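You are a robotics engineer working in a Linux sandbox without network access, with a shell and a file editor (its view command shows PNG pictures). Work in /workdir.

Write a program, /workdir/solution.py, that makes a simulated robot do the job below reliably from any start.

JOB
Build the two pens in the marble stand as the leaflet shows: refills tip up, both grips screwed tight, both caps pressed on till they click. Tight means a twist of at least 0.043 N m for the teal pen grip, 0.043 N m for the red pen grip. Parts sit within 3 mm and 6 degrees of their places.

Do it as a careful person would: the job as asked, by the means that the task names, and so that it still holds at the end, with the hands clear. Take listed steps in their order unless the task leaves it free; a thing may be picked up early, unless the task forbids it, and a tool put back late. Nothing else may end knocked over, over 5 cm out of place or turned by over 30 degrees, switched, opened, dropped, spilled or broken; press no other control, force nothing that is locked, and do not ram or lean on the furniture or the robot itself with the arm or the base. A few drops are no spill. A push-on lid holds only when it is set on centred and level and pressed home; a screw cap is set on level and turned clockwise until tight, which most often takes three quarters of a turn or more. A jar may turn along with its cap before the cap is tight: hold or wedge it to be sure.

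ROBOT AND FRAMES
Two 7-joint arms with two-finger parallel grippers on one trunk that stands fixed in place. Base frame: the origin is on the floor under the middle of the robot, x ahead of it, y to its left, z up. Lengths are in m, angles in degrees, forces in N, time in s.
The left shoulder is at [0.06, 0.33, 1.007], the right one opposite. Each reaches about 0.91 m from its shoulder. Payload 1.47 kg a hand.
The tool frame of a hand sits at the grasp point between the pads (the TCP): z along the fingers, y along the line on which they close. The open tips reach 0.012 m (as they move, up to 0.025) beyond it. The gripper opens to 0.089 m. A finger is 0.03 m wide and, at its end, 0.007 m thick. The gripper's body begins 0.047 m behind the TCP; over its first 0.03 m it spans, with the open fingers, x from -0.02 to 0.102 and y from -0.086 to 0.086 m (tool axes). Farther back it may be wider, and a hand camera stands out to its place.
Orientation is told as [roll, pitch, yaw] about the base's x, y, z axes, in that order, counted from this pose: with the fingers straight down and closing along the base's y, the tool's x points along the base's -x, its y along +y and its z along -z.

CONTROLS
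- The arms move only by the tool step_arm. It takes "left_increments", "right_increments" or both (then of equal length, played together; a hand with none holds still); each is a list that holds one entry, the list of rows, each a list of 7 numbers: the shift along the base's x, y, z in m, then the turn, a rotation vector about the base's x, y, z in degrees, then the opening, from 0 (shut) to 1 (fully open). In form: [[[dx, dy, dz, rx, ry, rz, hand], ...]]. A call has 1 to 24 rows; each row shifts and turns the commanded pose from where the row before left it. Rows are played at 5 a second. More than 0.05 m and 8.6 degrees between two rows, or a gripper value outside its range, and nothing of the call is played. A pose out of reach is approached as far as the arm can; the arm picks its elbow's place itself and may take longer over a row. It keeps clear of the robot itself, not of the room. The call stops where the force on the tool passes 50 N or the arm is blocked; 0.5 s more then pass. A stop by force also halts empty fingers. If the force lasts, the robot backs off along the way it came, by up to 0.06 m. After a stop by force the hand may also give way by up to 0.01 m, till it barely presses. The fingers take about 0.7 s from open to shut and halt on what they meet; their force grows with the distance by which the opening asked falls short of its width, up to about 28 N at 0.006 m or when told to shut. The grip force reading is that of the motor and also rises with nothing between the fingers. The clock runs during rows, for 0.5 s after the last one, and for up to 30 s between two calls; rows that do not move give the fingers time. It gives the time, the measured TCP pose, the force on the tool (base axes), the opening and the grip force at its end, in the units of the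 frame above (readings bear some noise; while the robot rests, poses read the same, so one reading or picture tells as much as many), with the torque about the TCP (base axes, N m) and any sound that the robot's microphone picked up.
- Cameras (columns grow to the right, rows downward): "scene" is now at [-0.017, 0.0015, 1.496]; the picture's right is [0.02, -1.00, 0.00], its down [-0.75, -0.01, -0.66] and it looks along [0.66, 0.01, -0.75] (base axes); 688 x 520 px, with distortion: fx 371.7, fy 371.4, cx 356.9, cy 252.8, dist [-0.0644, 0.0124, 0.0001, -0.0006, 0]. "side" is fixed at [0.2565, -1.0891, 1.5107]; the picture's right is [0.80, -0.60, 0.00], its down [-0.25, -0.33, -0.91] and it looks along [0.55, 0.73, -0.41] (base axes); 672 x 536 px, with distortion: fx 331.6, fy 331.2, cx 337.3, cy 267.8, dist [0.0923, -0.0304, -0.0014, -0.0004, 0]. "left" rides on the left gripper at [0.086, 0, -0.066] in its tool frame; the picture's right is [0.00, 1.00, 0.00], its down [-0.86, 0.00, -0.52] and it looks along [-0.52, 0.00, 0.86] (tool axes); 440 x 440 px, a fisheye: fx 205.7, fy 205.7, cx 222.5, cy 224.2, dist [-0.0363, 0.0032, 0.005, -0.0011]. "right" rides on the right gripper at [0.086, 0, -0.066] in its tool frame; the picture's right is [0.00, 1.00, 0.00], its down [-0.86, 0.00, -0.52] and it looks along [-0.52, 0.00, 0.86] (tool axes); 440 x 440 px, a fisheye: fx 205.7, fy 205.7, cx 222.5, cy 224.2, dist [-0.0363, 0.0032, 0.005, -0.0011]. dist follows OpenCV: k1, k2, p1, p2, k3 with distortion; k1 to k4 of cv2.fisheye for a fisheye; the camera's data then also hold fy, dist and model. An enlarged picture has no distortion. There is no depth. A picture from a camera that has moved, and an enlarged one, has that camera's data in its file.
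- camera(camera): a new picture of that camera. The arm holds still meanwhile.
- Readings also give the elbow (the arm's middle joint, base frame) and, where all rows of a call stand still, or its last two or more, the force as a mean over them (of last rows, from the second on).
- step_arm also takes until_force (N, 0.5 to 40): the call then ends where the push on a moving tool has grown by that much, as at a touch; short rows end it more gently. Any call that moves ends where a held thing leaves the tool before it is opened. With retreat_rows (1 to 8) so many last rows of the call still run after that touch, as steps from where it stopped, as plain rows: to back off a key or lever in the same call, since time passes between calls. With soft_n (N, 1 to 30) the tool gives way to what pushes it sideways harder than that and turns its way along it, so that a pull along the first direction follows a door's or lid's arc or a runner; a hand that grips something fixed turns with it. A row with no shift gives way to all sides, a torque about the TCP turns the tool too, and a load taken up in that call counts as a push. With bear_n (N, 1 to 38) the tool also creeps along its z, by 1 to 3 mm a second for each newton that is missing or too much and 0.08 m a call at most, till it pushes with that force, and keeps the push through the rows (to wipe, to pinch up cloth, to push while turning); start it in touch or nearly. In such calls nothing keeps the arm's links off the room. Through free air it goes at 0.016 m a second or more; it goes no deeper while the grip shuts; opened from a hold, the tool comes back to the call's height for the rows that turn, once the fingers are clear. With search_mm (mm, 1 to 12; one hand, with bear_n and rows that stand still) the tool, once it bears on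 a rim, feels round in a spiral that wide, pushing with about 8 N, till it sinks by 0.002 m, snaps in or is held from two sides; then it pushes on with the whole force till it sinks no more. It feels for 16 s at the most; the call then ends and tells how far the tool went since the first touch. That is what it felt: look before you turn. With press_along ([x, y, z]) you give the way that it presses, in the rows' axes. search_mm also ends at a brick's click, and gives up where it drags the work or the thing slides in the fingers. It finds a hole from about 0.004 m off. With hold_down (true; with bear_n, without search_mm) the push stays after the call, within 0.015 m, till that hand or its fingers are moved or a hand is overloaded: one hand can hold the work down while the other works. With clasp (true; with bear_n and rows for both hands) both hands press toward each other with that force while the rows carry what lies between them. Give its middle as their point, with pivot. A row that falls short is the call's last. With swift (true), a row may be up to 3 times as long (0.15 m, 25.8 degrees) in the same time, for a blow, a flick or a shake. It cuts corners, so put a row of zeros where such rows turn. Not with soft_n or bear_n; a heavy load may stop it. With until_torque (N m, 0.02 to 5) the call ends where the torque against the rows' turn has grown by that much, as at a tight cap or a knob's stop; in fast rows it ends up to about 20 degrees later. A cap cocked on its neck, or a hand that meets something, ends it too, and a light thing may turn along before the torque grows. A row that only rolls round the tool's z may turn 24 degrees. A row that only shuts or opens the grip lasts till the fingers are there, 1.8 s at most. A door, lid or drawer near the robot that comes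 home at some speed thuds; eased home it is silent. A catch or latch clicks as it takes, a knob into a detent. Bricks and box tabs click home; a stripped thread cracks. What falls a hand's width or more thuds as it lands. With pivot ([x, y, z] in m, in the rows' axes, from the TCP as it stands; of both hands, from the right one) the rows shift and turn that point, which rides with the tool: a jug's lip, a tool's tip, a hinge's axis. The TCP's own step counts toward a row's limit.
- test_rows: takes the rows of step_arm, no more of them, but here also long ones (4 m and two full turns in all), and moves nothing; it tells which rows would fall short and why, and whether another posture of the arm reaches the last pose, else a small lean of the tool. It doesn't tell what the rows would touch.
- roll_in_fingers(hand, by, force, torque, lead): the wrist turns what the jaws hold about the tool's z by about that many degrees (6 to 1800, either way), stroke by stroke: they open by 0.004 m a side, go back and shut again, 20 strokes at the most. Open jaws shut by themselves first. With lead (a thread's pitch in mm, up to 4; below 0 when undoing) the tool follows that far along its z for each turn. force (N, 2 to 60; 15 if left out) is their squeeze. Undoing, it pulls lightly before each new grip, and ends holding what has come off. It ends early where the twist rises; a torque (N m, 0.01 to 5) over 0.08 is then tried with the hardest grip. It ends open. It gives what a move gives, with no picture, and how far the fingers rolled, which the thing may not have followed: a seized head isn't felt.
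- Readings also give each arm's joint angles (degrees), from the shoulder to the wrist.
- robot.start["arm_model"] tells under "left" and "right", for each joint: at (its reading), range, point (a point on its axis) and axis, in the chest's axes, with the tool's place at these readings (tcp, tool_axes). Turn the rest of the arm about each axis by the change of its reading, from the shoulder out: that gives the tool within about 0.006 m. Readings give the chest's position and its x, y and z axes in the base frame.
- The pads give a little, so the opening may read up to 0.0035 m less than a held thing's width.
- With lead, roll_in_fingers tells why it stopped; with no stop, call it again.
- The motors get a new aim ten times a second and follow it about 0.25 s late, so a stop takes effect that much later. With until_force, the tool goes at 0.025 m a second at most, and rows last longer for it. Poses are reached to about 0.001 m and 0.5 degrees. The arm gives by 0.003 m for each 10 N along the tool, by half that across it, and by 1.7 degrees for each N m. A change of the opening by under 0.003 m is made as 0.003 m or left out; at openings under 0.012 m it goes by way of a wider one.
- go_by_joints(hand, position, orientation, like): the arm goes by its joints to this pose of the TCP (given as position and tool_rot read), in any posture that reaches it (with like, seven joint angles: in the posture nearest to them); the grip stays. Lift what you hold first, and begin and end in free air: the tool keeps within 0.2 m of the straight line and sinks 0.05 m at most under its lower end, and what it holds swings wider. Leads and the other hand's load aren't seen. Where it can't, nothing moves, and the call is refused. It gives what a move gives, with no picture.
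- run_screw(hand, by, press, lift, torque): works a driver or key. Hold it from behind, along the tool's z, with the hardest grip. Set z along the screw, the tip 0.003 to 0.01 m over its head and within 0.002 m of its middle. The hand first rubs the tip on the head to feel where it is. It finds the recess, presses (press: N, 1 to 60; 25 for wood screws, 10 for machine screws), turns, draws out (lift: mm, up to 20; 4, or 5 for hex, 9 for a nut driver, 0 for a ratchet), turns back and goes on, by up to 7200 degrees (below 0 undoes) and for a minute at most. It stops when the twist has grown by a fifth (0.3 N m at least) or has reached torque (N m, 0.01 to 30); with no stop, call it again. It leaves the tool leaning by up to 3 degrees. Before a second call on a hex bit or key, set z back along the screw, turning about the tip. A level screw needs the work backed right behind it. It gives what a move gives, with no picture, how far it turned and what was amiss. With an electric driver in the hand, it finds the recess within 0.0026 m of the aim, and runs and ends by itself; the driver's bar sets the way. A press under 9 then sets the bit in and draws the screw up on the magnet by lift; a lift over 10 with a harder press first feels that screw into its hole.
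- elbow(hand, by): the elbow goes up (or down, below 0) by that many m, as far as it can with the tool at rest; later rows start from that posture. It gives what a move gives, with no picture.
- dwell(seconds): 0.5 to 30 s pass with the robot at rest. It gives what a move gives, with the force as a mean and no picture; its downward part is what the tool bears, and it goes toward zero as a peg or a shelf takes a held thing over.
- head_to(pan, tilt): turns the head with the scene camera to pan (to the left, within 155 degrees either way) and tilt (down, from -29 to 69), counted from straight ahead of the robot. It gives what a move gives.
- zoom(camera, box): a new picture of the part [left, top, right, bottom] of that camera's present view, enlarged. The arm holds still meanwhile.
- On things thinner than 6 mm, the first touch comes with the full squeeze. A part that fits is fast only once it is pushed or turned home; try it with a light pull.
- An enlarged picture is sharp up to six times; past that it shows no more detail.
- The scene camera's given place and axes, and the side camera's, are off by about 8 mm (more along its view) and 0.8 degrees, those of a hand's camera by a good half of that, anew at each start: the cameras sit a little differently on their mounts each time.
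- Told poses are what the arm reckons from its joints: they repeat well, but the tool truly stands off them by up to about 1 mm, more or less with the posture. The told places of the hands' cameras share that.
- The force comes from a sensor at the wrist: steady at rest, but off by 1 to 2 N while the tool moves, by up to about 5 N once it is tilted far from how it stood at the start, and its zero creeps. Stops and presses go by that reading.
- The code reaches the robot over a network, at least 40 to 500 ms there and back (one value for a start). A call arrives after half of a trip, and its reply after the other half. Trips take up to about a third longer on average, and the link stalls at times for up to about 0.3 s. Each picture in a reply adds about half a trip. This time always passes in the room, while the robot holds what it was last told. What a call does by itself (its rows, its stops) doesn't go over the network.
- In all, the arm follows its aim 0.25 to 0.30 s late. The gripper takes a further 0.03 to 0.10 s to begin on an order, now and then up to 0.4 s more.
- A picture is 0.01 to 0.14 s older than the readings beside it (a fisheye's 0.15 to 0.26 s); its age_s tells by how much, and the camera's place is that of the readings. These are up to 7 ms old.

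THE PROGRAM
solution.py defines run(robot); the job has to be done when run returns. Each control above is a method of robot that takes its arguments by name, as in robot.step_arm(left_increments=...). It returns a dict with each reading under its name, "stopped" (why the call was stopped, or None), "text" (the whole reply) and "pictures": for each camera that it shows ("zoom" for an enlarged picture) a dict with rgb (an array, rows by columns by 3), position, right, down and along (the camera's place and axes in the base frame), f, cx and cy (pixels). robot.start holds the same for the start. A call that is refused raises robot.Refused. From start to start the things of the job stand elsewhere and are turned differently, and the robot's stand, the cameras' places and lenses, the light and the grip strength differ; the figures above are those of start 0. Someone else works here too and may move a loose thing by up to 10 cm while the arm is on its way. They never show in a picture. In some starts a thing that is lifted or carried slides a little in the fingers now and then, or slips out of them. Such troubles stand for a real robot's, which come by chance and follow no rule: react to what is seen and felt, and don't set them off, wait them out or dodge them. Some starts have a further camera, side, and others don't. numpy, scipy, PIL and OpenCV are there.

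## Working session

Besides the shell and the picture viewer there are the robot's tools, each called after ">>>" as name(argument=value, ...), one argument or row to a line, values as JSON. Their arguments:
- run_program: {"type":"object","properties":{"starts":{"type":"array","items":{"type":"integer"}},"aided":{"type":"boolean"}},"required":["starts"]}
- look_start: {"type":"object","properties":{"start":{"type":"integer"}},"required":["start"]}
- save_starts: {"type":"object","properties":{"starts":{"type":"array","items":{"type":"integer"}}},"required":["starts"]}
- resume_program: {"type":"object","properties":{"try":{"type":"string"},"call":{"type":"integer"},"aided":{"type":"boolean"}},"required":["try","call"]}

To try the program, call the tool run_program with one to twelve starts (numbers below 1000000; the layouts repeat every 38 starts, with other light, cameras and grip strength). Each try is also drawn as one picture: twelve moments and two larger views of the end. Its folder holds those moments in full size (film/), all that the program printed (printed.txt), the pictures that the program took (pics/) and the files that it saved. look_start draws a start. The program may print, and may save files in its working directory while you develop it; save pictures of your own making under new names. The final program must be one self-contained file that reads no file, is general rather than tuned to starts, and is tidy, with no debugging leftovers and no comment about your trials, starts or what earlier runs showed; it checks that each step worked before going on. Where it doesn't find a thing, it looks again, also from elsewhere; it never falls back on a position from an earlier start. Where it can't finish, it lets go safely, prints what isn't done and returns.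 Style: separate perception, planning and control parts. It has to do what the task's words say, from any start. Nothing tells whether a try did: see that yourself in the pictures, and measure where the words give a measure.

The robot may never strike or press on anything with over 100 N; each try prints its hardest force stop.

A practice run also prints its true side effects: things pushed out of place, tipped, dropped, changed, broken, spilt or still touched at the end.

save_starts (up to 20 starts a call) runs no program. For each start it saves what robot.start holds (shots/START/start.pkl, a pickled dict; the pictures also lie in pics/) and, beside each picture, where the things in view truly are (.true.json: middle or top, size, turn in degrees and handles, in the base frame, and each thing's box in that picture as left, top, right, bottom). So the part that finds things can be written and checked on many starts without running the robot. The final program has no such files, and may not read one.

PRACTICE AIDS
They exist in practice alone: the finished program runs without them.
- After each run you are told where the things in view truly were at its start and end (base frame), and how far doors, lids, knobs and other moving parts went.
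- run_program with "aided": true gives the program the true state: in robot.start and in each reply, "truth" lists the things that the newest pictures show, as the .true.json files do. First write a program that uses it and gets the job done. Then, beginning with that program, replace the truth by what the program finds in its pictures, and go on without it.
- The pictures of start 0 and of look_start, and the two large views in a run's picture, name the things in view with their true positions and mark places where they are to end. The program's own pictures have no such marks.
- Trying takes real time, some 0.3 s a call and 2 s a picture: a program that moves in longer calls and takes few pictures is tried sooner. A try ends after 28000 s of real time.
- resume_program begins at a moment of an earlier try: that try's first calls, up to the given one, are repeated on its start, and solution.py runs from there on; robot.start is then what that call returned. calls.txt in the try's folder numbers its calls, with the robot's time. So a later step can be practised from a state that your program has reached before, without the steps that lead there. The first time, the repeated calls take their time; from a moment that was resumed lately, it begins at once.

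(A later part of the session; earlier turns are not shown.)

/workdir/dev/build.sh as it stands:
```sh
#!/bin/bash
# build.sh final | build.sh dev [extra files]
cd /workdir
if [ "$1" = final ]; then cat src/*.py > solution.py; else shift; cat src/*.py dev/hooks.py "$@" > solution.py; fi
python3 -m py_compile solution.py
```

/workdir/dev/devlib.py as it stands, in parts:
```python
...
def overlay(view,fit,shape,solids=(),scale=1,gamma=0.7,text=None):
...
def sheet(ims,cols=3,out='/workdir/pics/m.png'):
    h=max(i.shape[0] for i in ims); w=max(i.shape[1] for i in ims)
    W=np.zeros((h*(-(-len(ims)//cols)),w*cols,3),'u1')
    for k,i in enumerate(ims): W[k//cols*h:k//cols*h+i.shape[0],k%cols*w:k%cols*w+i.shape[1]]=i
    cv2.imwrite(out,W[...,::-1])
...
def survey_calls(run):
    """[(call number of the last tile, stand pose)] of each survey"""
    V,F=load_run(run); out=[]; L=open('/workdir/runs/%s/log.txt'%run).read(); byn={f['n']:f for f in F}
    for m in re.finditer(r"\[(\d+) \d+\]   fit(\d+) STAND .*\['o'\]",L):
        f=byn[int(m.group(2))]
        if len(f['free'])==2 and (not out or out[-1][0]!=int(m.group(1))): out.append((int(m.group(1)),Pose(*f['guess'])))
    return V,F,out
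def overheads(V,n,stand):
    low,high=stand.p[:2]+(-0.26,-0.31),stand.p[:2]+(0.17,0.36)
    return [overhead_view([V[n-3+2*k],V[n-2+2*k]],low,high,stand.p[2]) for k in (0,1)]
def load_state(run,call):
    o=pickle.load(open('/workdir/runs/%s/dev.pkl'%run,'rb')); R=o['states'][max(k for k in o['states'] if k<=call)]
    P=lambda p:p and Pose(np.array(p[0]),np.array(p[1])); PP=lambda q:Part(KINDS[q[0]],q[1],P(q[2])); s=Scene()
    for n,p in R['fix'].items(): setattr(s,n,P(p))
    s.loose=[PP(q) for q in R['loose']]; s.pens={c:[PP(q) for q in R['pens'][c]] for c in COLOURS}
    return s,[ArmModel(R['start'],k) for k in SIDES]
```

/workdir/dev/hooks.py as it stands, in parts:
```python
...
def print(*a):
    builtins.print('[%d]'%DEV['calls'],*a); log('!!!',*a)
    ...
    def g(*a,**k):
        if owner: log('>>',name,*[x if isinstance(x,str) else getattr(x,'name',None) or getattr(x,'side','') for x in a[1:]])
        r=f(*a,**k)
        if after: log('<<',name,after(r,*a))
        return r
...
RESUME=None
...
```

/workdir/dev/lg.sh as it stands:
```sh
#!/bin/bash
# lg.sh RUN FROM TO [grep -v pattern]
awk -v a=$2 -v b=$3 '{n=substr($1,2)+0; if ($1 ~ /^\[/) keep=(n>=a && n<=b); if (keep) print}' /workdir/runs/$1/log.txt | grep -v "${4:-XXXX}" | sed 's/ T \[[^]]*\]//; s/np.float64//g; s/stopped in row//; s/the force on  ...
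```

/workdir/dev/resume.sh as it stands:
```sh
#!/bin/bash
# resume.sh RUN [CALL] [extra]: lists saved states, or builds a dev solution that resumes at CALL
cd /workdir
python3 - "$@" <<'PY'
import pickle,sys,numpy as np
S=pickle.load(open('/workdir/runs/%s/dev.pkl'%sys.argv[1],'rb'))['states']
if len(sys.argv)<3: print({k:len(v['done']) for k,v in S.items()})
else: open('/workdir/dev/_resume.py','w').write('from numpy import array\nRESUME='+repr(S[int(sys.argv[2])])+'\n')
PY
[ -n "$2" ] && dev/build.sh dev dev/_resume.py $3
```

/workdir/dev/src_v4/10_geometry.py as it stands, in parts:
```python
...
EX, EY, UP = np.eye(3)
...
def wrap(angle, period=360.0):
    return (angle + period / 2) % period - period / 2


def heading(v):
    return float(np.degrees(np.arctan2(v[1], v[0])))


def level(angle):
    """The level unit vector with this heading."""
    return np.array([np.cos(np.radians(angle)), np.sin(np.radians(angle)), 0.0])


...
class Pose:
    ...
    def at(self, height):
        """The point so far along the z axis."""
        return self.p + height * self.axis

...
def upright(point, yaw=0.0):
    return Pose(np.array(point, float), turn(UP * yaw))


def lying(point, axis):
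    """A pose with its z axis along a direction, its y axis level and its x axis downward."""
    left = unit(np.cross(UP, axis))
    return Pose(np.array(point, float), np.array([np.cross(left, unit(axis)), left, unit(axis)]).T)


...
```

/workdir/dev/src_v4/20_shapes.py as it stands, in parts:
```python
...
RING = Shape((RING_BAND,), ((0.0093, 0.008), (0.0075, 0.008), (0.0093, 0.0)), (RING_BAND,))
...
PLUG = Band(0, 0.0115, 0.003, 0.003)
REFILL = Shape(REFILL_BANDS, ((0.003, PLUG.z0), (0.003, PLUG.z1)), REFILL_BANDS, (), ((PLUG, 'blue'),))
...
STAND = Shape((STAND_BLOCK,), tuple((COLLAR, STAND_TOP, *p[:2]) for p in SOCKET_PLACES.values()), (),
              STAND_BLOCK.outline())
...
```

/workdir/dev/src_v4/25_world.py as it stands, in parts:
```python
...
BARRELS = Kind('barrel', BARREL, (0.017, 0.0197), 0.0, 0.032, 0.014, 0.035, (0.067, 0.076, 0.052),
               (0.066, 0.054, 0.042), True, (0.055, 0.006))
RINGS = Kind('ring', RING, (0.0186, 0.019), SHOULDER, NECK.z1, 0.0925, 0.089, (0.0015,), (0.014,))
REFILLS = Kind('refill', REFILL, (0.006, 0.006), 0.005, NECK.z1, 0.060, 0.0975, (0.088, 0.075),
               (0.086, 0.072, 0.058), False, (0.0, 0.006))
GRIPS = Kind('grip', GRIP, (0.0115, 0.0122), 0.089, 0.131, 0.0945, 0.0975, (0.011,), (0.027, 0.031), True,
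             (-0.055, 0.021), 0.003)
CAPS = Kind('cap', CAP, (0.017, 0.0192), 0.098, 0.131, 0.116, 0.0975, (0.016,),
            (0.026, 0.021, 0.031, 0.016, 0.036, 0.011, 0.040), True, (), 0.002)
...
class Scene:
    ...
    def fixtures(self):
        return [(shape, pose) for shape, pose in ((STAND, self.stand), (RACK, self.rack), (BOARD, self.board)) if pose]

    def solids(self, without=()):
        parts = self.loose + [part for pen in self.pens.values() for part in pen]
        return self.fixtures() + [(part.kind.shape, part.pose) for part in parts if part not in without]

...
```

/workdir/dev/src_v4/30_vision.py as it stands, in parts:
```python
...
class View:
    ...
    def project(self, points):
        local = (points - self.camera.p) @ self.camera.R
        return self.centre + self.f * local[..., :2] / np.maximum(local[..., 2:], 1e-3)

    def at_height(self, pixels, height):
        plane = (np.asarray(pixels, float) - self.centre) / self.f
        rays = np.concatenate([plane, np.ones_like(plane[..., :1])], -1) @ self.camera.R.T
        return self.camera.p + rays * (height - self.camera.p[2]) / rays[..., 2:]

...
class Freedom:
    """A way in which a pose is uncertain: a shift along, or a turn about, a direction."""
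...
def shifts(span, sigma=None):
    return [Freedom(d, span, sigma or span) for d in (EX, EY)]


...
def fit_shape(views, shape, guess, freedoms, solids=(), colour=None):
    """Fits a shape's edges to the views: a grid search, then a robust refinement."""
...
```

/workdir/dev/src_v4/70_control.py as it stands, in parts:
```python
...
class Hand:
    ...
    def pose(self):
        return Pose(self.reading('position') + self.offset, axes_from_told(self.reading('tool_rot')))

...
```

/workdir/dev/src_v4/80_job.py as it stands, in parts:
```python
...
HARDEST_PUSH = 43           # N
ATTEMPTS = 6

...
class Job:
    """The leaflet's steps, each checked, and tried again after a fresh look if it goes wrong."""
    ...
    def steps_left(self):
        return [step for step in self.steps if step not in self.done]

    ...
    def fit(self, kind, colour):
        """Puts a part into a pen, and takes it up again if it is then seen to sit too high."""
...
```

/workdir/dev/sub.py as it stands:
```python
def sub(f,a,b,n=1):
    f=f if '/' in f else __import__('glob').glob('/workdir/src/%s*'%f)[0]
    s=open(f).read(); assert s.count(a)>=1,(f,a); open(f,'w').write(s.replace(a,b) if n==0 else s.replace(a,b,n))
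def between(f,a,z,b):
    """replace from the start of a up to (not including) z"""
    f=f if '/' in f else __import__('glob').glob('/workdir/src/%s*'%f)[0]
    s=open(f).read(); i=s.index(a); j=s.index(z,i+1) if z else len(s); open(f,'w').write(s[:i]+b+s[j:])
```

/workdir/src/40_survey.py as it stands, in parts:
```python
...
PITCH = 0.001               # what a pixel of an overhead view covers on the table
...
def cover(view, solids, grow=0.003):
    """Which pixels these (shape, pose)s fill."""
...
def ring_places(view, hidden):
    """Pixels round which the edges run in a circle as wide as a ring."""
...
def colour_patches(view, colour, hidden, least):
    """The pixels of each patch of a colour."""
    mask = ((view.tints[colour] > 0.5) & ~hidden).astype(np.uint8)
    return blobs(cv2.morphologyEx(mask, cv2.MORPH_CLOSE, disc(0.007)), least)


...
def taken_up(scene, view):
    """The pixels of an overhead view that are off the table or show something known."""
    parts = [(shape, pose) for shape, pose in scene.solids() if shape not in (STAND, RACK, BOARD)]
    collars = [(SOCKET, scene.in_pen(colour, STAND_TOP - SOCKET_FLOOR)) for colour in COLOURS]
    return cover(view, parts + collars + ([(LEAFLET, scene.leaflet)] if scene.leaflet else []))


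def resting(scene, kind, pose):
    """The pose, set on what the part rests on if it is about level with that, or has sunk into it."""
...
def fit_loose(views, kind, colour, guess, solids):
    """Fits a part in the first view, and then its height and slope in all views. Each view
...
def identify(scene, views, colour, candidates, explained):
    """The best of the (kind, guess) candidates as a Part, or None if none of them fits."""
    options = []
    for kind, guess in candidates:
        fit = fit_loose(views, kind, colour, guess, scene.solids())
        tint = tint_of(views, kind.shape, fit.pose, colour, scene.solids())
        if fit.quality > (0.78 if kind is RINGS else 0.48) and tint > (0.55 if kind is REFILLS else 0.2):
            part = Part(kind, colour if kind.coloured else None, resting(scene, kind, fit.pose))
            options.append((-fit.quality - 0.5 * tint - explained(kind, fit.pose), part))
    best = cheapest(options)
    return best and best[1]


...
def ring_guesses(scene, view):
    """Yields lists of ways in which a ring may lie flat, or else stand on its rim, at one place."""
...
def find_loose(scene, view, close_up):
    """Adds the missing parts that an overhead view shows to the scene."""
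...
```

```bash
cd /workdir && grep -n "!!!" runs/027_start184/log.txt; grep -A14 "<< survey" runs/027_start184/log.txt | grep "cap\|stand" | cut -c1-220| head; W=200 dev/lg.sh 027_start184 358 376 "  \. "; grep "fit.* CAP" runs/027_start184/log.txt | head -32 | cut -c1-150
```

```text
567:[362 659] !!! Trouble with getting the teal pen's cap put in place: the cap is not where it was.
      teal cap [533.1, -278.9, 735.9] ax [ 0.66  0.75 -0.03]
      red cap [427.8, 35.3, 749.1] ax [-0.78  0.62 -0.  ]
      [('stand', [619.9, -15.3, 740.6], 0.2), ('leaflet', [716.9, 25.7, 740.6], 7.6), ('rack', [509.9, 178.4, 740.6], -30.1), ('board', [588.3, -213.7, 740.6], 4.0)]
      red cap [428.4, 34.8, 749.1] ax [-0.78  0.62 -0.  ]
      teal cap [539.0, -263.9, 761.1] ax [0.67 0.74 0.  ]
      [('stand', [619.9, -15.3, 740.6], 0.2), ('leaflet', [715.9, 24.8, 740.6], 7.6), ('rack', [510.2, 178.1, 740.6], -30.2), ('board', [588.2, -213.8, 740.6], 4.1)]
[377 668] >> fit cap teal
[362 659]   fit149 CAP q0.54 [515.1,-289.8,736.6] d [-2.0,7.0,0.1] ax [38.0,42.9,-1.5] yaw -131.7 [362]
[362 659]   fit150 CAP q0.79 [518.5,-285.5,748.4] d [3.4,4.3,11.8] ax [38.2,42.7,-0.6] yaw -132.7 [362]
[362 659] << refind (None,[('teal pen cap',[538.0,-263.0,760.0],138.0,90)])
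[362 659] !!! Trouble with getting the teal pen's cap put in place: the cap is not where it was.
[362 659] >> recover  
[369 668]   fit151 STAND q0.98 [621.3,-16.4,740.6] d [1.3,-1.1,0.0] ax [0.0,0.0,57.3] yaw 0.2 ['o']
[369 668]   fit152 STAND q0.99 [620.8,-15.0,740.6] d [0.8,0.3,0.0] ax [0.0,0.0,57.3] yaw 0.2 ['o']
[369 668]   fit153 LEAFLET q0.84 [715.9,24.8,740.6] d [11.0,19.8,0.0] ax [0.0,0.0,57.3] yaw 7.6 ['o','o']
[369 668]   fit154 RACK q0.33 [583.3,-220.2,740.6] d [-9.7,-7.1,0.0] ax [0.0,0.0,57.3] yaw -90.2 ['o','o']
[369 668]   fit155 RACK q0.34 [610.7,-214.7,740.6] d [17.7,-1.6,0.0] ax [0.0,0.0,57.3] yaw 3.0 ['o','o']
[369 668]   fit156 RACK q0.90 [510.2,178.1,740.6] d [9.5,-4.4,0.0] ax [0.0,0.0,57.3] yaw -30.2 ['o','o']
[369 668]   fit157 RACK q0.27 [502.0,200.6,740.6] d [1.3,18.2,0.0] ax [0.0,0.0,57.3] yaw 59.0 ['o','o']
[369 668]   fit158 RACK q0.32 [583.0,-220.2,740.6] d [-6.0,-6.7,0.0] ax [0.0,0.0,57.3] yaw -90.2 ['o','o']
[369 668]   fit159 RACK q0.30 [609.5,-214.9,740.6] d [20.5,-1.4,0.0] ax [0.0,0.0,57.3] yaw 3.4 ['o','o']
[369 668]   fit160 BOARD q0.46 [581.6,-221.2,740.6] d [-10.7,9.6,0.0] ax [0.0,0.0,57.3] yaw -87.0 ['o','o']
[369 668]   fit161 BOARD q0.65 [588.2,-213.8,740.6] d [-4.0,17.0,0.0] ax [0.0,0.0,57.3] yaw 4.1 ['o','o']
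[369 668]   fit162 BOARD q0.46 [581.6,-221.2,740.6] d [-6.6,-7.8,0.0] ax [0.0,0.0,57.3] yaw -87.1 ['o','o']
[369 668]   fit163 BOARD q0.65 [588.2,-213.8,740.6] d [-0.0,-0.5,0.0] ax [0.0,0.0,57.3] yaw 4.1 ['o','o']
[371 668]   fit164 BARREL q0.14 [573.3,173.1,746.6] d [2.5,0.3,0.0] ax [0.0,0.0,57.3] yaw -30.2 [370]
[371 668]   fit165 BARREL q0.00 [570.8,172.8,746.6] d [0.0,0.0,0.0] ax [0.0,0.0,57.3] yaw -30.2 [371]
[371 668]   fit166 BARREL q0.14 [546.5,130.5,746.6] d [1.9,2.6,0.0] ax [0.0,0.0,57.3] yaw -30.2 [370]
[371 668]   fit167 BARREL q0.29 [545.6,125.3,746.6] d [1.0,-2.6,0.0] ax [0.0,0.0,57.3] yaw -30.2 [371]
[371 668]   fit168 REFILL q0.00 [523.9,199.9,746.6] d [0.7,-0.7,0.0] ax [0.0,0.0,57.3] yaw -30.2 [370]
[371 668]   fit169 REFILL q0.00 [523.3,200.5,746.6] d [0.0,0.0,0.0] ax [0.0,0.0,57.3] yaw -30.2 [371]
[371 668]   fit170 REFILL q0.00 [498.4,155.6,746.6] d [1.3,0.0,0.0] ax [0.0,0.0,57.3] yaw -30.2 [370]
[371 668]   fit171 REFILL q0.00 [499.1,157.6,746.6] d [2.0,2.0,0.0] ax [0.0,0.0,57.3] yaw -30.2 [371]
[371 668]   fit172 GRIP q0.15 [473.4,230.3,761.6] d [-2.3,2.0,0.0] ax [0.0,0.0,57.3] yaw -30.2 [370]
[371 668]   fit173 GRIP q0.21 [477.7,227.7,761.6] d [2.0,-0.6,0.0] ax [0.0,0.0,57.3] yaw -30.2 [371]
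[371 668]   fit174 GRIP q0.00 [449.6,183.3,761.6] d [0.0,0.0,0.0] ax [0.0,0.0,57.3] yaw -30.2 [370]
[371 668]   fit175 GRIP q0.26 [452.8,181.6,761.6] d [3.3,-1.7,0.0] ax [0.0,0.0,57.3] yaw -30.2 [371]
[373 668]   fit176 CAP q0.14 [541.3,-271.6,749.1] d [-2.0,3.0,0.0] ax [-37.9,-42.9,0.0] yaw 0.0 [372]
[373 668]   fit177 CAP q0.18 [542.6,-270.6,754.9] d [1.3,1.0,5.8] ax [-37.9,-42.9,-2.9] yaw 48.6 [372,373]
[373 668]   fit178 CAP q0.15 [542.6,-270.6,754.9] d [0.0,0.0,0.0] ax [-37.9,-42.9,-2.9] yaw 48.6 [372]
[373 668]   fit179 CAP q0.37 [542.8,-270.6,754.9] d [0.2,0.0,0.0] ax [-37.9,-42.9,-2.9] yaw 48.6 [373]
[373 668]   fit180 CAP q0.16 [512.7,-317.7,749.1] d [-6.9,-6.0,0.0] ax [37.8,43.1,0.0] yaw 0.0 [372]
[373 668]   fit181 CAP q0.19 [513.2,-317.3,738.6] d [0.6,0.4,-10.5] ax [36.7,42.2,12.5] yaw 49.0 [372,373]
[373 668]   fit182 CAP q0.19 [513.2,-317.4,738.6] d [-0.1,-0.1,0.0] ax [36.7,42.2,12.5] yaw 49.0 [372]
[373 668]   fit183 CAP q0.24 [513.2,-317.3,738.6] d [-0.0,0.0,0.0] ax [36.7,42.2,12.5] yaw 49.0 [373]
[373 668]   fit184 CAP q0.24 [531.7,-272.1,740.6] d [-2.6,4.1,0.0] ax [0.0,0.0,57.3] yaw 0.0 [372]
[373 668]   fit185 CAP q0.23 [531.2,-272.3,738.9] d [-0.4,-0.3,-1.6] ax [0.0,0.0,57.3] yaw 0.0 [372,373]
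[373 668]   fit186 CAP q0.26 [531.4,-272.3,738.9] d [0.2,-0.0,0.0] ax [0.0,0.0,57.3] yaw 0.0 [372]
[373 668]   fit187 CAP q0.20 [530.9,-272.3,738.9] d [-0.3,-0.0,0.0] ax [0.0,0.0,57.3] yaw 0.0 [373]
[375 668]   fit188 CAP q0.48 [411.7,45.3,749.1] d [0.1,0.5,0.0] ax [44.7,-35.8,0.0] yaw 0.0 [374]
[375 668]   fit189 CAP q0.59 [412.7,46.4,752.8] d [1.1,1.0,3.7] ax [44.5,-36.0,-1.0] yaw 141.5 [374,375]
[375 668]   fit190 CAP q0.51 [413.3,46.8,752.8] d [0.6,0.5,0.0] ax [44.5,-36.0,-1.0] yaw 141.5 [374]
[375 668]   fit191 CAP q0.74 [412.6,46.5,752.8] d [-0.2,0.1,0.0] ax [44.5,-36.0,-1.0] yaw 141.5 [375]
[375 668]   fit192 CAP q0.60 [445.8,18.0,749.1] d [-0.8,-0.2,0.0] ax [-44.6,35.9,0.0] yaw 0.0 [374]
[375 668]   fit193 CAP q0.71 [447.1,19.8,748.1] d [1.4,1.8,-1.0] ax [-44.8,35.7,1.7] yaw 140.7 [374,375]
[375 668]   fit194 CAP q0.64 [445.7,18.1,748.1] d [-1.4,-1.7,0.0] ax [-44.8,35.7,1.7] yaw 140.7 [374]
[375 668]   fit195 CAP q0.90 [447.0,19.8,748.1] d [-0.1,0.0,0.0] ax [-44.8,35.7,1.7] yaw 140.7 [375]
[375 668]   fit196 CAP q0.03 [431.8,36.0,740.6] d [-3.7,-1.0,0.0] ax [0.0,0.0,57.3] yaw 0.0 [374]
[375 668]   fit197 CAP q0.18 [425.7,31.0,728.1] d [-6.1,-5.0,-12.5] ax [0.0,0.0,57.3] yaw 0.0 [374,375]
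[375 668]   fit198 CAP q0.03 [425.7,30.8,728.1] d [0.0,-0.1,0.0] ax [0.0,0.0,57.3] yaw 0.0 [374]
[375 668]   fit199 CAP q0.37 [425.7,31.1,728.1] d [-0.0,0.2,0.0] ax [0.0,0.0,57.3] yaw 0.0 [375]
[64 108]   fit55 CAP q0.34 [543.8, -261.9, 749.1] d [-5.4, 3.8, 0.0] ax [-37.6, -43.2, 0.0] yaw 0.0 [63]
[64 108]   fit56 CAP q0.32 [542.3, -265.0, 745.2] d [-1.5, -3.1, -3.9] ax [-31.2, -43.2, -21.0] yaw 51.5 [63, 64]
[64 108]   fit57 CAP q0.34 [542.1, -265.3, 745.2] d [-0.2, -0.3, 0.0] ax [-31.2, -43.2, -21.0] yaw 51.5 [63]
[64 108]   fit58 CAP q0.30 [542.5, -263.5, 745.2] d [0.2, 1.5, 0.0] ax [-31.2, -43.2, -21.0] yaw 51.5 [64]
[64 108]   fit59 CAP q0.35 [516.2, -293.6, 749.1] d [-8.2, 8.3, 0.0] ax [37.6, 43.2, 0.0] yaw 0.0 [63]
[64 108]   fit60 CAP q0.49 [517.1, -296.8, 736.6] d [0.9, -3.2, -12.5] ax [38.1, 42.8, -1.5] yaw -131.8 [63, 64]
[64 108]   fit61 CAP q0.46 [517.7, -296.1, 736.6] d [0.6, 0.7, 0.0] ax [38.1, 42.8, -1.5] yaw -131.8 [63]
[64 108]   fit62 CAP q0.55 [517.1, -296.5, 736.6] d [-0.0, 0.3, 0.0] ax [38.1, 42.8, -1.5] yaw -131.8 [64]
[64 108]   fit63 CAP q0.25 [537.5, -269.9, 740.6] d [1.0, 0.4, 0.0] ax [0.0, 0.0, 57.3] yaw 0.0 [63]
[64 108]   fit64 CAP q0.25 [537.5, -269.8, 740.7] d [0.0, 0.0, 0.1] ax [0.0, 0.0, 57.3] yaw 0.0 [63, 64]
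[64 108]   fit65 CAP q0.23 [537.7, -269.7, 740.7] d [0.2, 0.1, 0.0] ax [0.0, 0.0, 57.3] yaw 0.0 [63]
[64 108]   fit66 CAP q0.00 [537.3, -269.8, 740.7] d [-0.2, 0.1, 0.0] ax [0.0, 0.0, 57.3] yaw 0.0 [64]
[66 108]   fit67 CAP q0.67 [411.1, 45.7, 749.1] d [-1.5, -0.5, 0.0] ax [45.1, -35.4, 0.0] yaw 0.0 [65]
[66 108]   fit68 CAP q0.64 [412.0, 47.0, 753.7] d [0.9, 1.3, 4.7] ax [44.5, -36.0, -0.9] yaw 140.6 [65, 66]
[66 108]   fit69 CAP q0.65 [412.1, 47.0, 753.7] d [0.2, -0.0, 0.0] ax [44.5, -36.0, -0.9] yaw 140.6 [65]
[66 108]   fit70 CAP q0.77 [411.5, 47.3, 753.7] d [-0.5, 0.3, 0.0] ax [44.5, -36.0, -0.9] yaw 140.6 [66]
[66 108]   fit71 CAP q0.72 [445.6, 18.6, 749.1] d [-1.1, 0.0, 0.0] ax [-45.0, 35.5, 0.0] yaw 0.0 [65]
[66 108]   fit72 CAP q0.70 [446.6, 20.4, 747.5] d [1.0, 1.9, -1.6] ax [-44.9, 35.5, 2.6] yaw 141.4 [65, 66]
[66 108]   fit73 CAP q0.75 [445.3, 18.7, 747.5] d [-1.3, -1.7, 0.0] ax [-44.9, 35.5, 2.6] yaw 141.4 [65]
[66 108]   fit74 CAP q0.88 [446.7, 20.4, 747.5] d [0.0, 0.0, 0.0] ax [-44.9, 35.5, 2.6] yaw 141.4 [66]
[66 108]   fit75 CAP q0.06 [428.8, 29.3, 740.6] d [-4.1, -6.0, 0.0] ax [0.0, 0.0, 57.3] yaw 0.0 [65]
[66 108]   fit76 CAP q0.19 [428.0, 30.6, 742.6] d [-0.8, 1.3, 2.0] ax [0.0, 0.0, 57.3] yaw 0.0 [65, 66]
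[66 108]   fit77 CAP q0.10 [427.0, 28.8, 742.6] d [-1.0, -1.8, 0.0] ax [0.0, 0.0, 57.3] yaw 0.0 [65]
[66 108]   fit78 CAP q0.28 [427.4, 29.7, 742.6] d [-0.6, -0.9, 0.0] ax [0.0, 0.0, 57.3] yaw 0.0 [66]
[362 659]   fit149 CAP q0.54 [515.1, -289.8, 736.6] d [-2.0, 7.0, 0.1] ax [38.0, 42.9, -1.5] yaw -131.7 [362]
[362 659]   fit150 CAP q0.79 [518.5, -285.5, 748.4] d [3.4, 4.3, 11.8] ax [38.2, 42.7, -0.6] yaw -132.7 [362]
[373 668]   fit176 CAP q0.14 [541.3, -271.6, 749.1] d [-2.0, 3.0, 0.0] ax [-37.9, -42.9, 0.0] yaw 0.0 [372]
[373 668]   fit177 CAP q0.18 [542.6, -270.6, 754.9] d [1.3, 1.0, 5.8] ax [-37.9, -42.9, -2.9] yaw 48.6 [372, 373]
[373 668]   fit178 CAP q0.15 [542.6, -270.6, 754.9] d [0.0, 0.0, 0.0] ax [-37.9, -42.9, -2.9] yaw 48.6 [372]
[373 668]   fit179 CAP q0.37 [542.8, -270.6, 754.9] d [0.2, 0.0, 0.0] ax [-37.9, -42.9, -2.9] yaw 48.6 [373]
[373 668]   fit180 CAP q0.16 [512.7, -317.7, 749.1] d [-6.9, -6.0, 0.0] ax [37.8, 43.1, 0.0] yaw 0.0 [372]
[373 668]   fit181 CAP q0.19 [513.2, -317.3, 738.6] d [0.6, 0.4, -10.5] ax [36.7, 42.2, 12.5] yaw 49.0 [372, 373]
```

```bash
cd /workdir && python3 - <<'E'
exec(open('dev/sub.py').read())
between('40','def guesses_for(','def identify(','''def supports_at(scene, view, pixel):
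    """The heights of all that a low thing which shows at this pixel may rest on."""
    place = view.at_height(pixel, scene.table + 0.015)
    return sorted({scene.support(place + 0.01 * level(angle)) for angle in range(0, 360, 90)})


def guesses_for(scene, kind, view, patch):
    """Yields ways in which a part may lie or stand so that its colour shows as this patch."""
    band, _ = kind.shape.painted[0]
    pixel, direction = patch.mean(axis=0), np.r_[np.linalg.eigh(np.cov(patch.T))[1][::-1, 1], 0]
    along, on_a_flat = (band.z0 + band.z1) / 2, upright(np.zeros(3), 90 if kind is BARRELS else 0)
    for support in supports_at(scene, view, pixel):
        for axis in (direction, -direction):
            yield lying(view.at_height(pixel, support + kind.radius) - along * axis, axis) @ on_a_flat
        yield upright(view.at_height(pixel, support + along) - along * UP)


''')
between('40','def ring_guesses(','def find_loose(','''def ring_guesses(scene, view):
    """Yields lists of ways in which a ring may lie flat, or else stand on its rim, at one place."""
    half = RING.length / 2
    for pixel in ring_places(view, taken_up(scene, view)):
        yield [upright(view.at_height(pixel, support + half) - half * UP) for support in supports_at(scene, view, pixel)]
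    wooden = [(shape, pose) for shape, pose in scene.fixtures() if shape is not STAND]
    for patch in colour_patches(view, 'gold', taken_up(scene, view) | cover(view, wooden), 15):
        if np.ptp(patch, axis=0).max() < 0.028 / PITCH:
            pixel = patch.mean(axis=0)
            yield [lying(view.at_height(pixel, support + RINGS.radius) - half * level(angle), level(angle))
                   for support in supports_at(scene, view, pixel) for angle in range(0, 360, 30)]


def refill_guesses(scene, view):
    """Yields lists of ways in which a refill may lie or stand with its blue plug at one place."""
    for patch in colour_patches(view, 'blue', taken_up(scene, view), 6):
        fits = []
        for guess in guesses_for(scene, REFILLS, view, patch):
            spin = [] if guess.axis[2] > 0.8 else [Freedom(UP, 95, 1e4, guess.at(PLUG.z1 / 2))]
            fits.append(fit_shape([view], REFILL, guess, shifts(0.003) + spin, scene.solids()))
        yield [fit.pose for fit in sorted(fits, key=lambda fit: -fit.quality)[:2] if fit.quality > 0.4]


''')
E
cat > dev/t_guess.py <<'E'
# candidate generators for rings and refills on the stored surveys, against the truth
exec(open('/workdir/dev/devlib.py').read())
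from multiprocessing import Pool
import time
KIND={'CAP':CAPS,'REFILL':REFILLS,'GRIP':GRIPS,'BARREL':BARRELS,'RING':RINGS}
def work(a):
    run,after,word=a.split(':'); V,F,S=survey_calls(run); out=[]
    for n,stand in [s for s in S if s[0]>int(after)][:3]:
        s,arms=load_state(run,n)
        T=[t for k in range(n-3,n+1) for t in V[k].truth if word in t['name'] and 'rack' not in t['name']]
        s.loose=[p for p in s.loose if p.kind.name!=word or any(np.linalg.norm(np.array(t['centre'])-p.middle)<.003 and p.stands for t in T)]
        kind=RINGS if word=='ring' else REFILLS
        for o in overheads(V,n,stand):
            t0=time.time(); G=list((ring_guesses if word=='ring' else refill_guesses)(s,o))
            out.append('%s %d %.1fs '%(run[-3:],n,time.time()-t0)+' | '.join('%d:'%len(g)+','.join('%.0f%s'%(1000*min(np.linalg.norm(np.array(t['centre'])-p.at(kind.shape.length/2)) for t in T),'u' if p.axis[2]>.8 else '') for p in g[:2]) for g in G))
    return out
for o in Pool(2).map(work,sys.argv[1:]): print('\n'.join(o))
E
grep -h "INJECTED refill" runs/028_*/log.txt | cut -c1-60; ls -d runs/028*
```

```text
[330 649] INJECTED refill [636.3, 47.0, 901.0]
[262 478] INJECTED refill [701.3, -25.5, 901.3]
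[289 583] INJECTED refill [589.9, 150.6, 901.4]
[257 456] INJECTED refill [638.0, 51.4, 901.4]
[253 410] INJECTED refill [733.1, 163.8, 901.0]
[324 580] INJECTED refill [740.2, 161.4, 901.4]
[263 419] INJECTED refill [645.1, 147.9, 901.2]
[264 406] INJECTED refill [636.4, -5.0, 901.2]
[256 492] INJECTED refill [646.3, 3.2, 900.8]
[265 443] INJECTED refill [638.8, 98.0, 901.4]
runs/028_start192
runs/028_start193
runs/028_start195
runs/028_start197
runs/028_start201
runs/028_start208
runs/028_start209
runs/028_start212
runs/028_start214
runs/028_start215
runs/028_start216
runs/028_start218
```

```bash
cd /workdir && python3 dev/t_guess.py 028_start201:203:ring 028_start215:197:ring 028_start214:264:refill 028_start212:263:refill 028_start192:330:refill 028_start197:257:refill 2>&1 | cut -c1-150
```

```text
201 211 0.7s 1:159u | 1:191u | 1:285u | 1:236u | 12:4,4 | 12:6,6 | 12:280,280
201 211 0.6s 2:219u,190u | 1:158u | 1:285u | 1:10u | 12:3,3
201 239 0.6s 1:160u | 1:193u | 1:285u | 1:236u | 12:5,5 | 12:6,6
201 239 0.8s 1:156u | 1:190u | 1:9u | 1:287u | 12:0,0
201 269 0.6s 1:161u | 1:192u | 1:282u | 1:248u | 12:0,0
201 269 0.6s 2:212u,191u | 1:155u | 1:241u | 1:9u | 12:1,1
215 206 0.6s 1:179u | 1:134u | 1:13u | 1:90u | 12:6,6 | 12:10,10
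215 206 0.7s 1:134u | 1:178u | 1:90u | 2:146u,139u | 12:190,190 | 12:73,73 | 12:55,55 | 12:56,56
215 234 0.6s 1:179u | 1:134u | 1:90u | 1:13u | 12:5,5 | 12:9,9
215 234 0.7s 1:133u | 2:213u,178u | 1:6u | 1:90u | 12:1,1
215 265 0.7s 1:181u | 1:90u | 1:136u | 1:110u | 12:51,51 | 12:145,145 | 12:115,115 | 12:49,49
215 265 0.7s 2:218u,176u | 1:131u | 1:7u | 1:89u | 12:188,188 | 12:4,4 | 12:7,7
214 273 0.0s 
214 273 0.8s 2:2u,47u
214 299 0.0s 
214 299 0.7s 2:86,2u
214 356 0.0s 
214 356 1.1s 2:111,1u
212 271 0.0s 
212 271 0.0s 
212 285 0.0s 
212 285 0.7s 2:97,86
212 300 0.0s 
212 300 0.0s 
192 338 0.7s 2:21,23
192 338 0.4s 1:35
192 352 0.7s 2:20,21
192 352 0.4s 2:88,35
192 368 0.6s 2:23,127
192 368 0.4s 2:83,39
197 265 0.6s 1:15
197 265 0.6s 1:16
197 357 0.0s 
197 357 0.0s 
```

```bash
cd /workdir && python3 - <<'E'
exec(open('dev/sub.py').read())
sub('40','''            pixel = patch.mean(axis=0)
            yield [lying(view.at_height(pixel, support + RINGS.radius) - half * level(angle), level(angle))
                   for support in supports_at(scene, view, pixel) for angle in range(0, 360, 30)]
''','''            pixel = patch.mean(axis=0)
            middles = [view.at_height(pixel, support + RINGS.radius) for support in supports_at(scene, view, pixel)]
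            axes = [level(heading(view.camera.p - middles[0]) + angle) for angle in range(-75, 90, 30)]
            yield [lying(middle - half * axis, axis) for middle in middles for axis in axes]
''')
E
cat > dev/t_rim.py <<'E'
exec(open('/workdir/dev/devlib.py').read())
from multiprocessing import Pool
def work(a):
    run,after=a; V,F,S=survey_calls(run); out=[]; ims=[]
    pairs=[tuple(f['tags']) for f in F if f['shape']=='RING' and len(f['tags'])==2 and f['tags'][0]!='o' and f['tags'][0]>after]
    s,arms=load_state(run,after+20); s.loose=[p for p in s.loose if p.kind is not RINGS]; n=0
    for p in dict.fromkeys(pairs):
        vs=[V[t] for t in p]; T=[t for v in vs for t in v.truth if 'ring' in t['name'] and t['tilt']==90]
        if not T: continue
        m=np.array(T[0]['centre'])
        if not all(abs(v.project(m)-220).max()<120 for v in vs): continue
        n+=1
        if n>4: break
        mid=m+[.003,-.002,0]; mid[2]=s.table+RINGS.radius
        axes=[level(heading(vs[0].camera.p-mid)+a) for a in range(-75,90,30)]
        fits=[fit_loose(vs,RINGS,None,lying(mid-.004*a,a),s.solids()) for a in axes]; b=max(fits,key=lambda f:f.quality); r=resting(s,RINGS,b.pose)
        flat=fit_loose(vs,RINGS,None,upright([*mid[:2],s.table]),s.solids())
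        out.append('%s %s q %s flat %.2f err %s axis %.0f slope %.2f true yaw %.0f'%(run[-3:],p,np.round([f.quality for f in fits],2),flat.quality,((r.at(.004)-m)*1000).round(1),wrap(heading(r.axis),180),b.pose.axis[2],wrap(T[0]['yaw']-90,180)))
        ims+=[cv2.resize(overlay(v,b,RING,scale=3)[int(c[1]*3)-150:int(c[1]*3)+150,int(c[0]*3)-150:int(c[0]*3)+150],(300,300)) for v in vs for c in [v.project(m)]]
    return out,ims
R=Pool(2).map(work,[('028_start201',203),('028_start215',197)])
for o,_ in R: print('\n'.join(o))
sheet(sum([i for _,i in R],[]),4)
E
python3 dev/t_rim.py
```

```text
201 (232, 233) q [0.52 0.74 0.19 0.21 0.21 0.37] flat 0.35 err [-0.3 -0.6 -0.4] axis -31 slope -0.02 true yaw -31
201 (258, 259) q [0.52 0.81 0.4  0.23 0.22 0.22] flat 0.41 err [-0.2 -0.6 -0.4] axis -31 slope -0.05 true yaw -31
201 (290, 291) q [0.8  0.79 0.4  0.37 0.38 0.48] flat 0.47 err [-0.7 -0.5 -0.4] axis -31 slope -0.02 true yaw -31
201 (328, 329) q [0.74 0.73 0.28 0.24 0.23 0.25] flat 0.29 err [-0.2 -0.6 -0.4] axis -31 slope -0.04 true yaw -31
215 (247, 248) q [0.4  0.81 0.81 0.54 0.57 0.37] flat 0.56 err [ 1.1  0.7 -0.9] axis -71 slope -0.03 true yaw -71
215 (253, 254) q [0.4  0.79 0.79 0.63 0.57 0.31] flat 0.59 err [ 1.   0.6 -0.9] axis -71 slope -0.03 true yaw -71
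215 (284, 285) q [0.27 0.33 0.32 0.62 0.77 0.77] flat 0.55 err [ 1.   0.1 -0.9] axis -70 slope -0.02 true yaw -71
215 (341, 342) q [0.36 0.8  0.8  0.51 0.63 0.33] flat 0.61 err [ 1.3  0.2 -0.9] axis -71 slope -0.03 true yaw -71
```

View /workdir/pics/m.png

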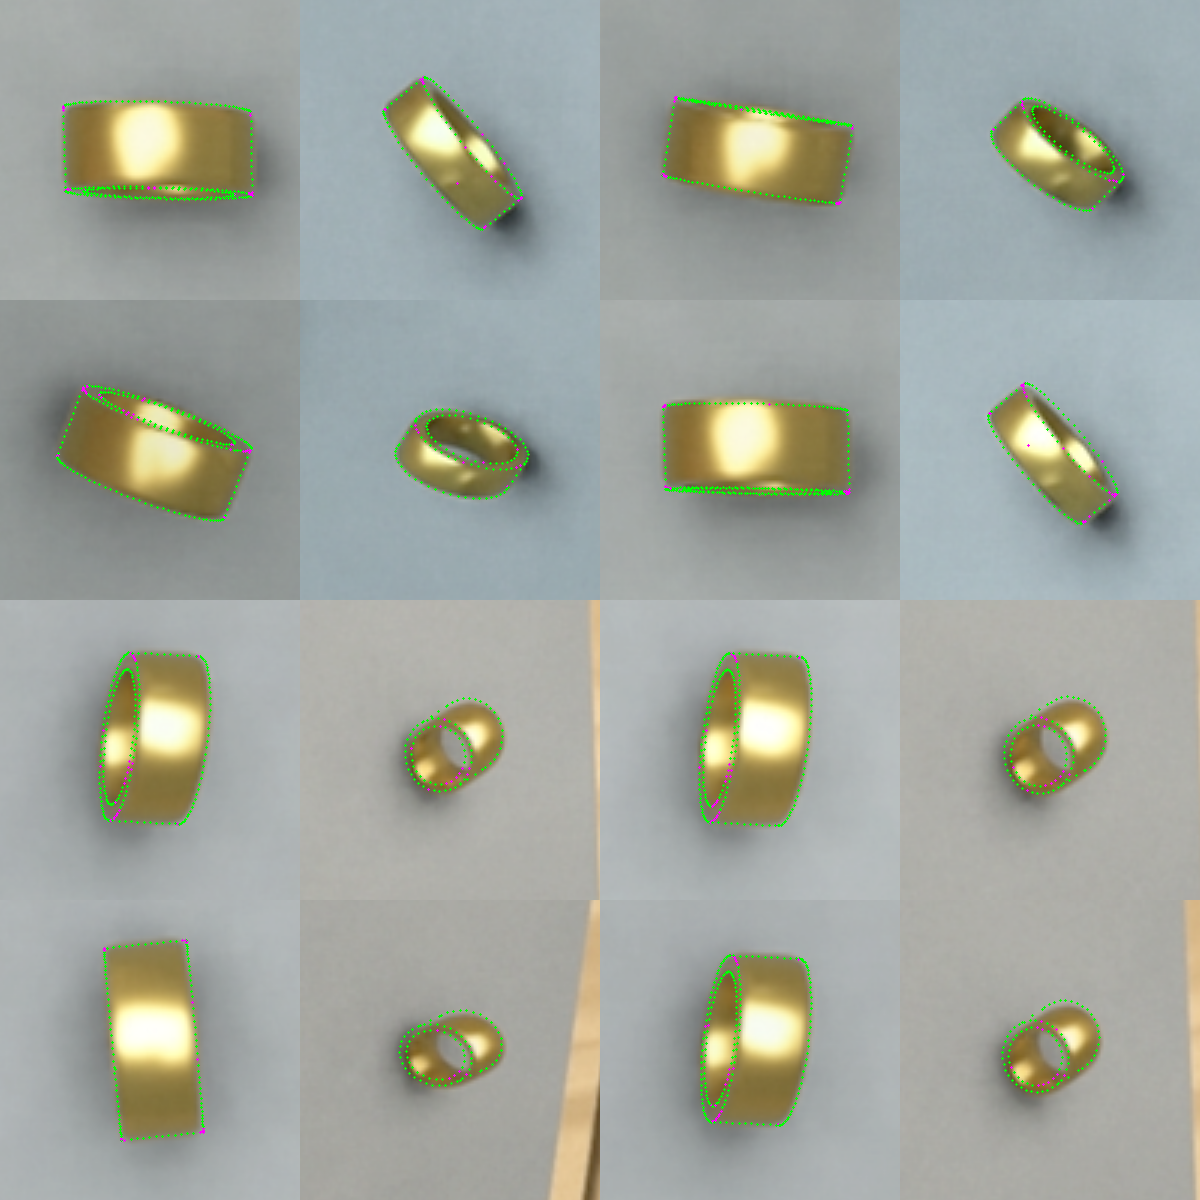

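```bash
cd /workdir && python3 - <<'E'
exec(open('dev/sub.py').read())
sub('40','''        if fit.quality > (0.78 if kind is RINGS else 0.48) and tint > (0.55 if kind is REFILLS else 0.2):
''','''        least = 0.48 if kind.shape.painted else 0.78 if guess.axis[2] > 0.8 else 0.72
        if fit.quality > least and tint > (0.55 if kind is REFILLS else 0.2):
''')
sub('80','ATTEMPTS = 6','ATTEMPTS = 8')
E
cat > dev/stop.py <<'E'

if RESUME: RESUME['skip_survey']=False
_init5=Job.__init__
def _init6(self,robot):
    _init5(self,robot)
    self.steps=[s for s in self.steps if s in self.done]+self.steps_left()[:1]
Job.__init__=_init6
E
for r in 201 215 212 214 208; do dev/resume.sh 028_start$r; done; dev/resume.sh 028_start201 299 dev/stop.py; tail -3 runs/028_start201/calls.txt; sed -n 297,301p runs/028_start201/calls.txt | cut -c1-150
```

```text
{56: 0, 140: 1, 163: 2, 187: 3, 299: 3, 395: 3, 490: 3, 587: 3, 684: 3}
{52: 0, 136: 1, 158: 2, 179: 3, 295: 3, 391: 3, 433: 3, 534: 3, 634: 3}
{51: 0, 136: 1, 160: 2, 185: 3, 248: 4, 343: 5, 373: 5, 404: 5, 436: 5, 467: 5, 501: 5}
{53: 0, 135: 1, 160: 2, 186: 3, 249: 4, 292: 4, 342: 5, 348: 5, 407: 5, 469: 5, 529: 5, 589: 5, 621: 5}
{51: 0, 131: 1, 153: 2, 175: 3, 235: 4, 303: 5, 316: 5, 386: 6, 422: 6, 458: 6, 486: 6, 508: 6, 557: 7, 559: 7}
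682 1054.8 s zoom
683 1060.3 s step_arm
684 1061.6 s step_arm
297 531.2 s zoom
298 533.5 s step_arm
299 533.8 s zoom
300 537.0 s step_arm
301 541.2 s step_arm
```

>>> resume_program(
  try="028_start201",
  call=299,
  aided=true,
)

```text
start 201: the program ran to its end; ended at 637 s after 51 calls; force stops 0; side effects: none; picture: runs/029_start201/film.png
truly, at the start (base frame, m): teal pen barrel middle [0.684, 0.175, 0.794], turned -98.0 degrees; brass ring middle [0.528, 0.118, 0.744], turned -69.0 degrees; pen refill middle [0.636, 0.234, 0.809], turned -98.0 degrees; red pen barrel middle [0.691, 0.226, 0.794], turned -98.0 degrees; brass ring middle [0.56, 0.033, 0.744], turned 43.0 degrees; pen refill middle [0.629, 0.182, 0.809], turned -98.0 degrees; teal pen grip middle [0.582, 0.241, 0.78], turned -98.0 degrees; teal pen cap middle [0.612, -0.137, 0.749], turned 48.0 degrees; red pen grip middle [0.575, 0.19, 0.78], turned -98.0 degrees; red pen cap middle [0.536, -0.028, 0.748], turned -49.0 degrees; leaflet middle [0.546, 0.68, 0.873], turned 90.0 degrees; peg board middle [0.554, -0.196, 0.752], turned -103.0 degrees; diamond border block middle [0.71, 0.41, 0.752], turned 89.0 degrees; barrel rack middle [0.633, 0.208, 0.754], turned -98.0 degrees; marble pen stand middle [0.67, -0.015, 0.76], turned -90.0 degrees
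truly, at the end (base frame, m): teal pen barrel middle [0.67, 0.03, 0.796], turned -89.0 degrees; brass ring middle [0.67, -0.06, 0.84], turned -60.0 degrees; pen refill middle [0.636, 0.234, 0.809], turned -98.0 degrees; red pen barrel middle [0.67, -0.06, 0.796], turned -150.0 degrees; brass ring middle [0.67, 0.03, 0.84], turned 34.0 degrees; pen refill middle [0.629, 0.182, 0.809], turned -98.0 degrees; teal pen grip middle [0.582, 0.241, 0.78], turned -98.0 degrees; teal pen cap middle [0.612, -0.137, 0.749], turned 48.0 degrees; red pen grip middle [0.574, 0.19, 0.78], turned -98.0 degrees; red pen cap middle [0.536, -0.028, 0.748], turned -49.0 degrees; leaflet middle [0.546, 0.68, 0.873], turned 90.0 degrees
clock 636.4 calls 350
```

```bash
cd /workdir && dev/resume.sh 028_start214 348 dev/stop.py
```

```text
(no output)
```

>>> resume_program(
  try="028_start214",
  call=348,
  aided=true,
)

```text
start 214: the program ran to its end; ended at 1168 s after 455 calls; force stops 0; side effects: none; picture: runs/030_start214/film.png
truly, at the start (base frame, m): teal pen barrel middle [0.634, 0.089, 0.794], turned -98.0 degrees; brass ring middle [0.581, 0.007, 0.744], turned 140.0 degrees; pen refill middle [0.587, 0.149, 0.809], turned -98.0 degrees; red pen barrel middle [0.641, 0.141, 0.794], turned -98.0 degrees; brass ring middle [0.493, 0.019, 0.744], turned 29.0 degrees; pen refill middle [0.579, 0.098, 0.809], turned -98.0 degrees; teal pen grip middle [0.533, 0.157, 0.78], turned -98.0 degrees; teal pen cap middle [0.532, -0.164, 0.748], turned -54.0 degrees; red pen grip middle [0.525, 0.106, 0.78], turned -98.0 degrees; red pen cap middle [0.548, -0.068, 0.748], turned -49.0 degrees; marble pen stand middle [0.67, -0.065, 0.76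], turned -90.0 degrees; peg board middle [0.62, -0.25, 0.752], turned -90.0 degrees; barrel rack middle [0.583, 0.123, 0.754], turned -98.0 degrees
truly, at the end (base frame, m): teal pen barrel middle [0.67, -0.02, 0.796], turned -90.0 degrees; brass ring middle [0.67, -0.02, 0.84], turned 129.0 degrees; pen refill middle [0.67, -0.019, 0.816], turned -107.0 degrees; red pen barrel middle [0.67, -0.11, 0.796], turned -150.0 degrees; brass ring middle [0.67, -0.11, 0.84], turned 3.0 degrees; pen refill middle [0.635, -0.006, 0.843], turned -102.0 degrees; teal pen grip middle [0.533, 0.157, 0.78], turned -98.0 degrees; teal pen cap middle [0.532, -0.164, 0.748], turned -54.0 degrees; red pen grip middle [0.525, 0.106, 0.78], turned -98.0 degrees; red pen cap middle [0.548, -0.068, 0.748], turned -49.0 degrees; leaflet middle [0.546, 0.63, 0.873], turned 90.0 degrees
[397] Trouble with getting the red pen's refill put in place: the part was not found.
[452] Trouble with getting the red pen's refill put in place: the part was not found.
[510] Trouble with getting the red pen's refill put in place: the part was not found.
[568] Trouble with getting the red pen's refill put in place: the part was not found.
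[626] Trouble with getting the red pen's refill put in place: the part was not found.
[684] Trouble with getting the red pen's refill put in place: the part was not found.
[745] Trouble with getting the red pen's refill put in place: the part was not found.
[802] Trouble with getting the red pen's refill put in place: the part was not found.
[803] Not done: the red pen's refill put in place.
clock 1167.7 calls 803
```

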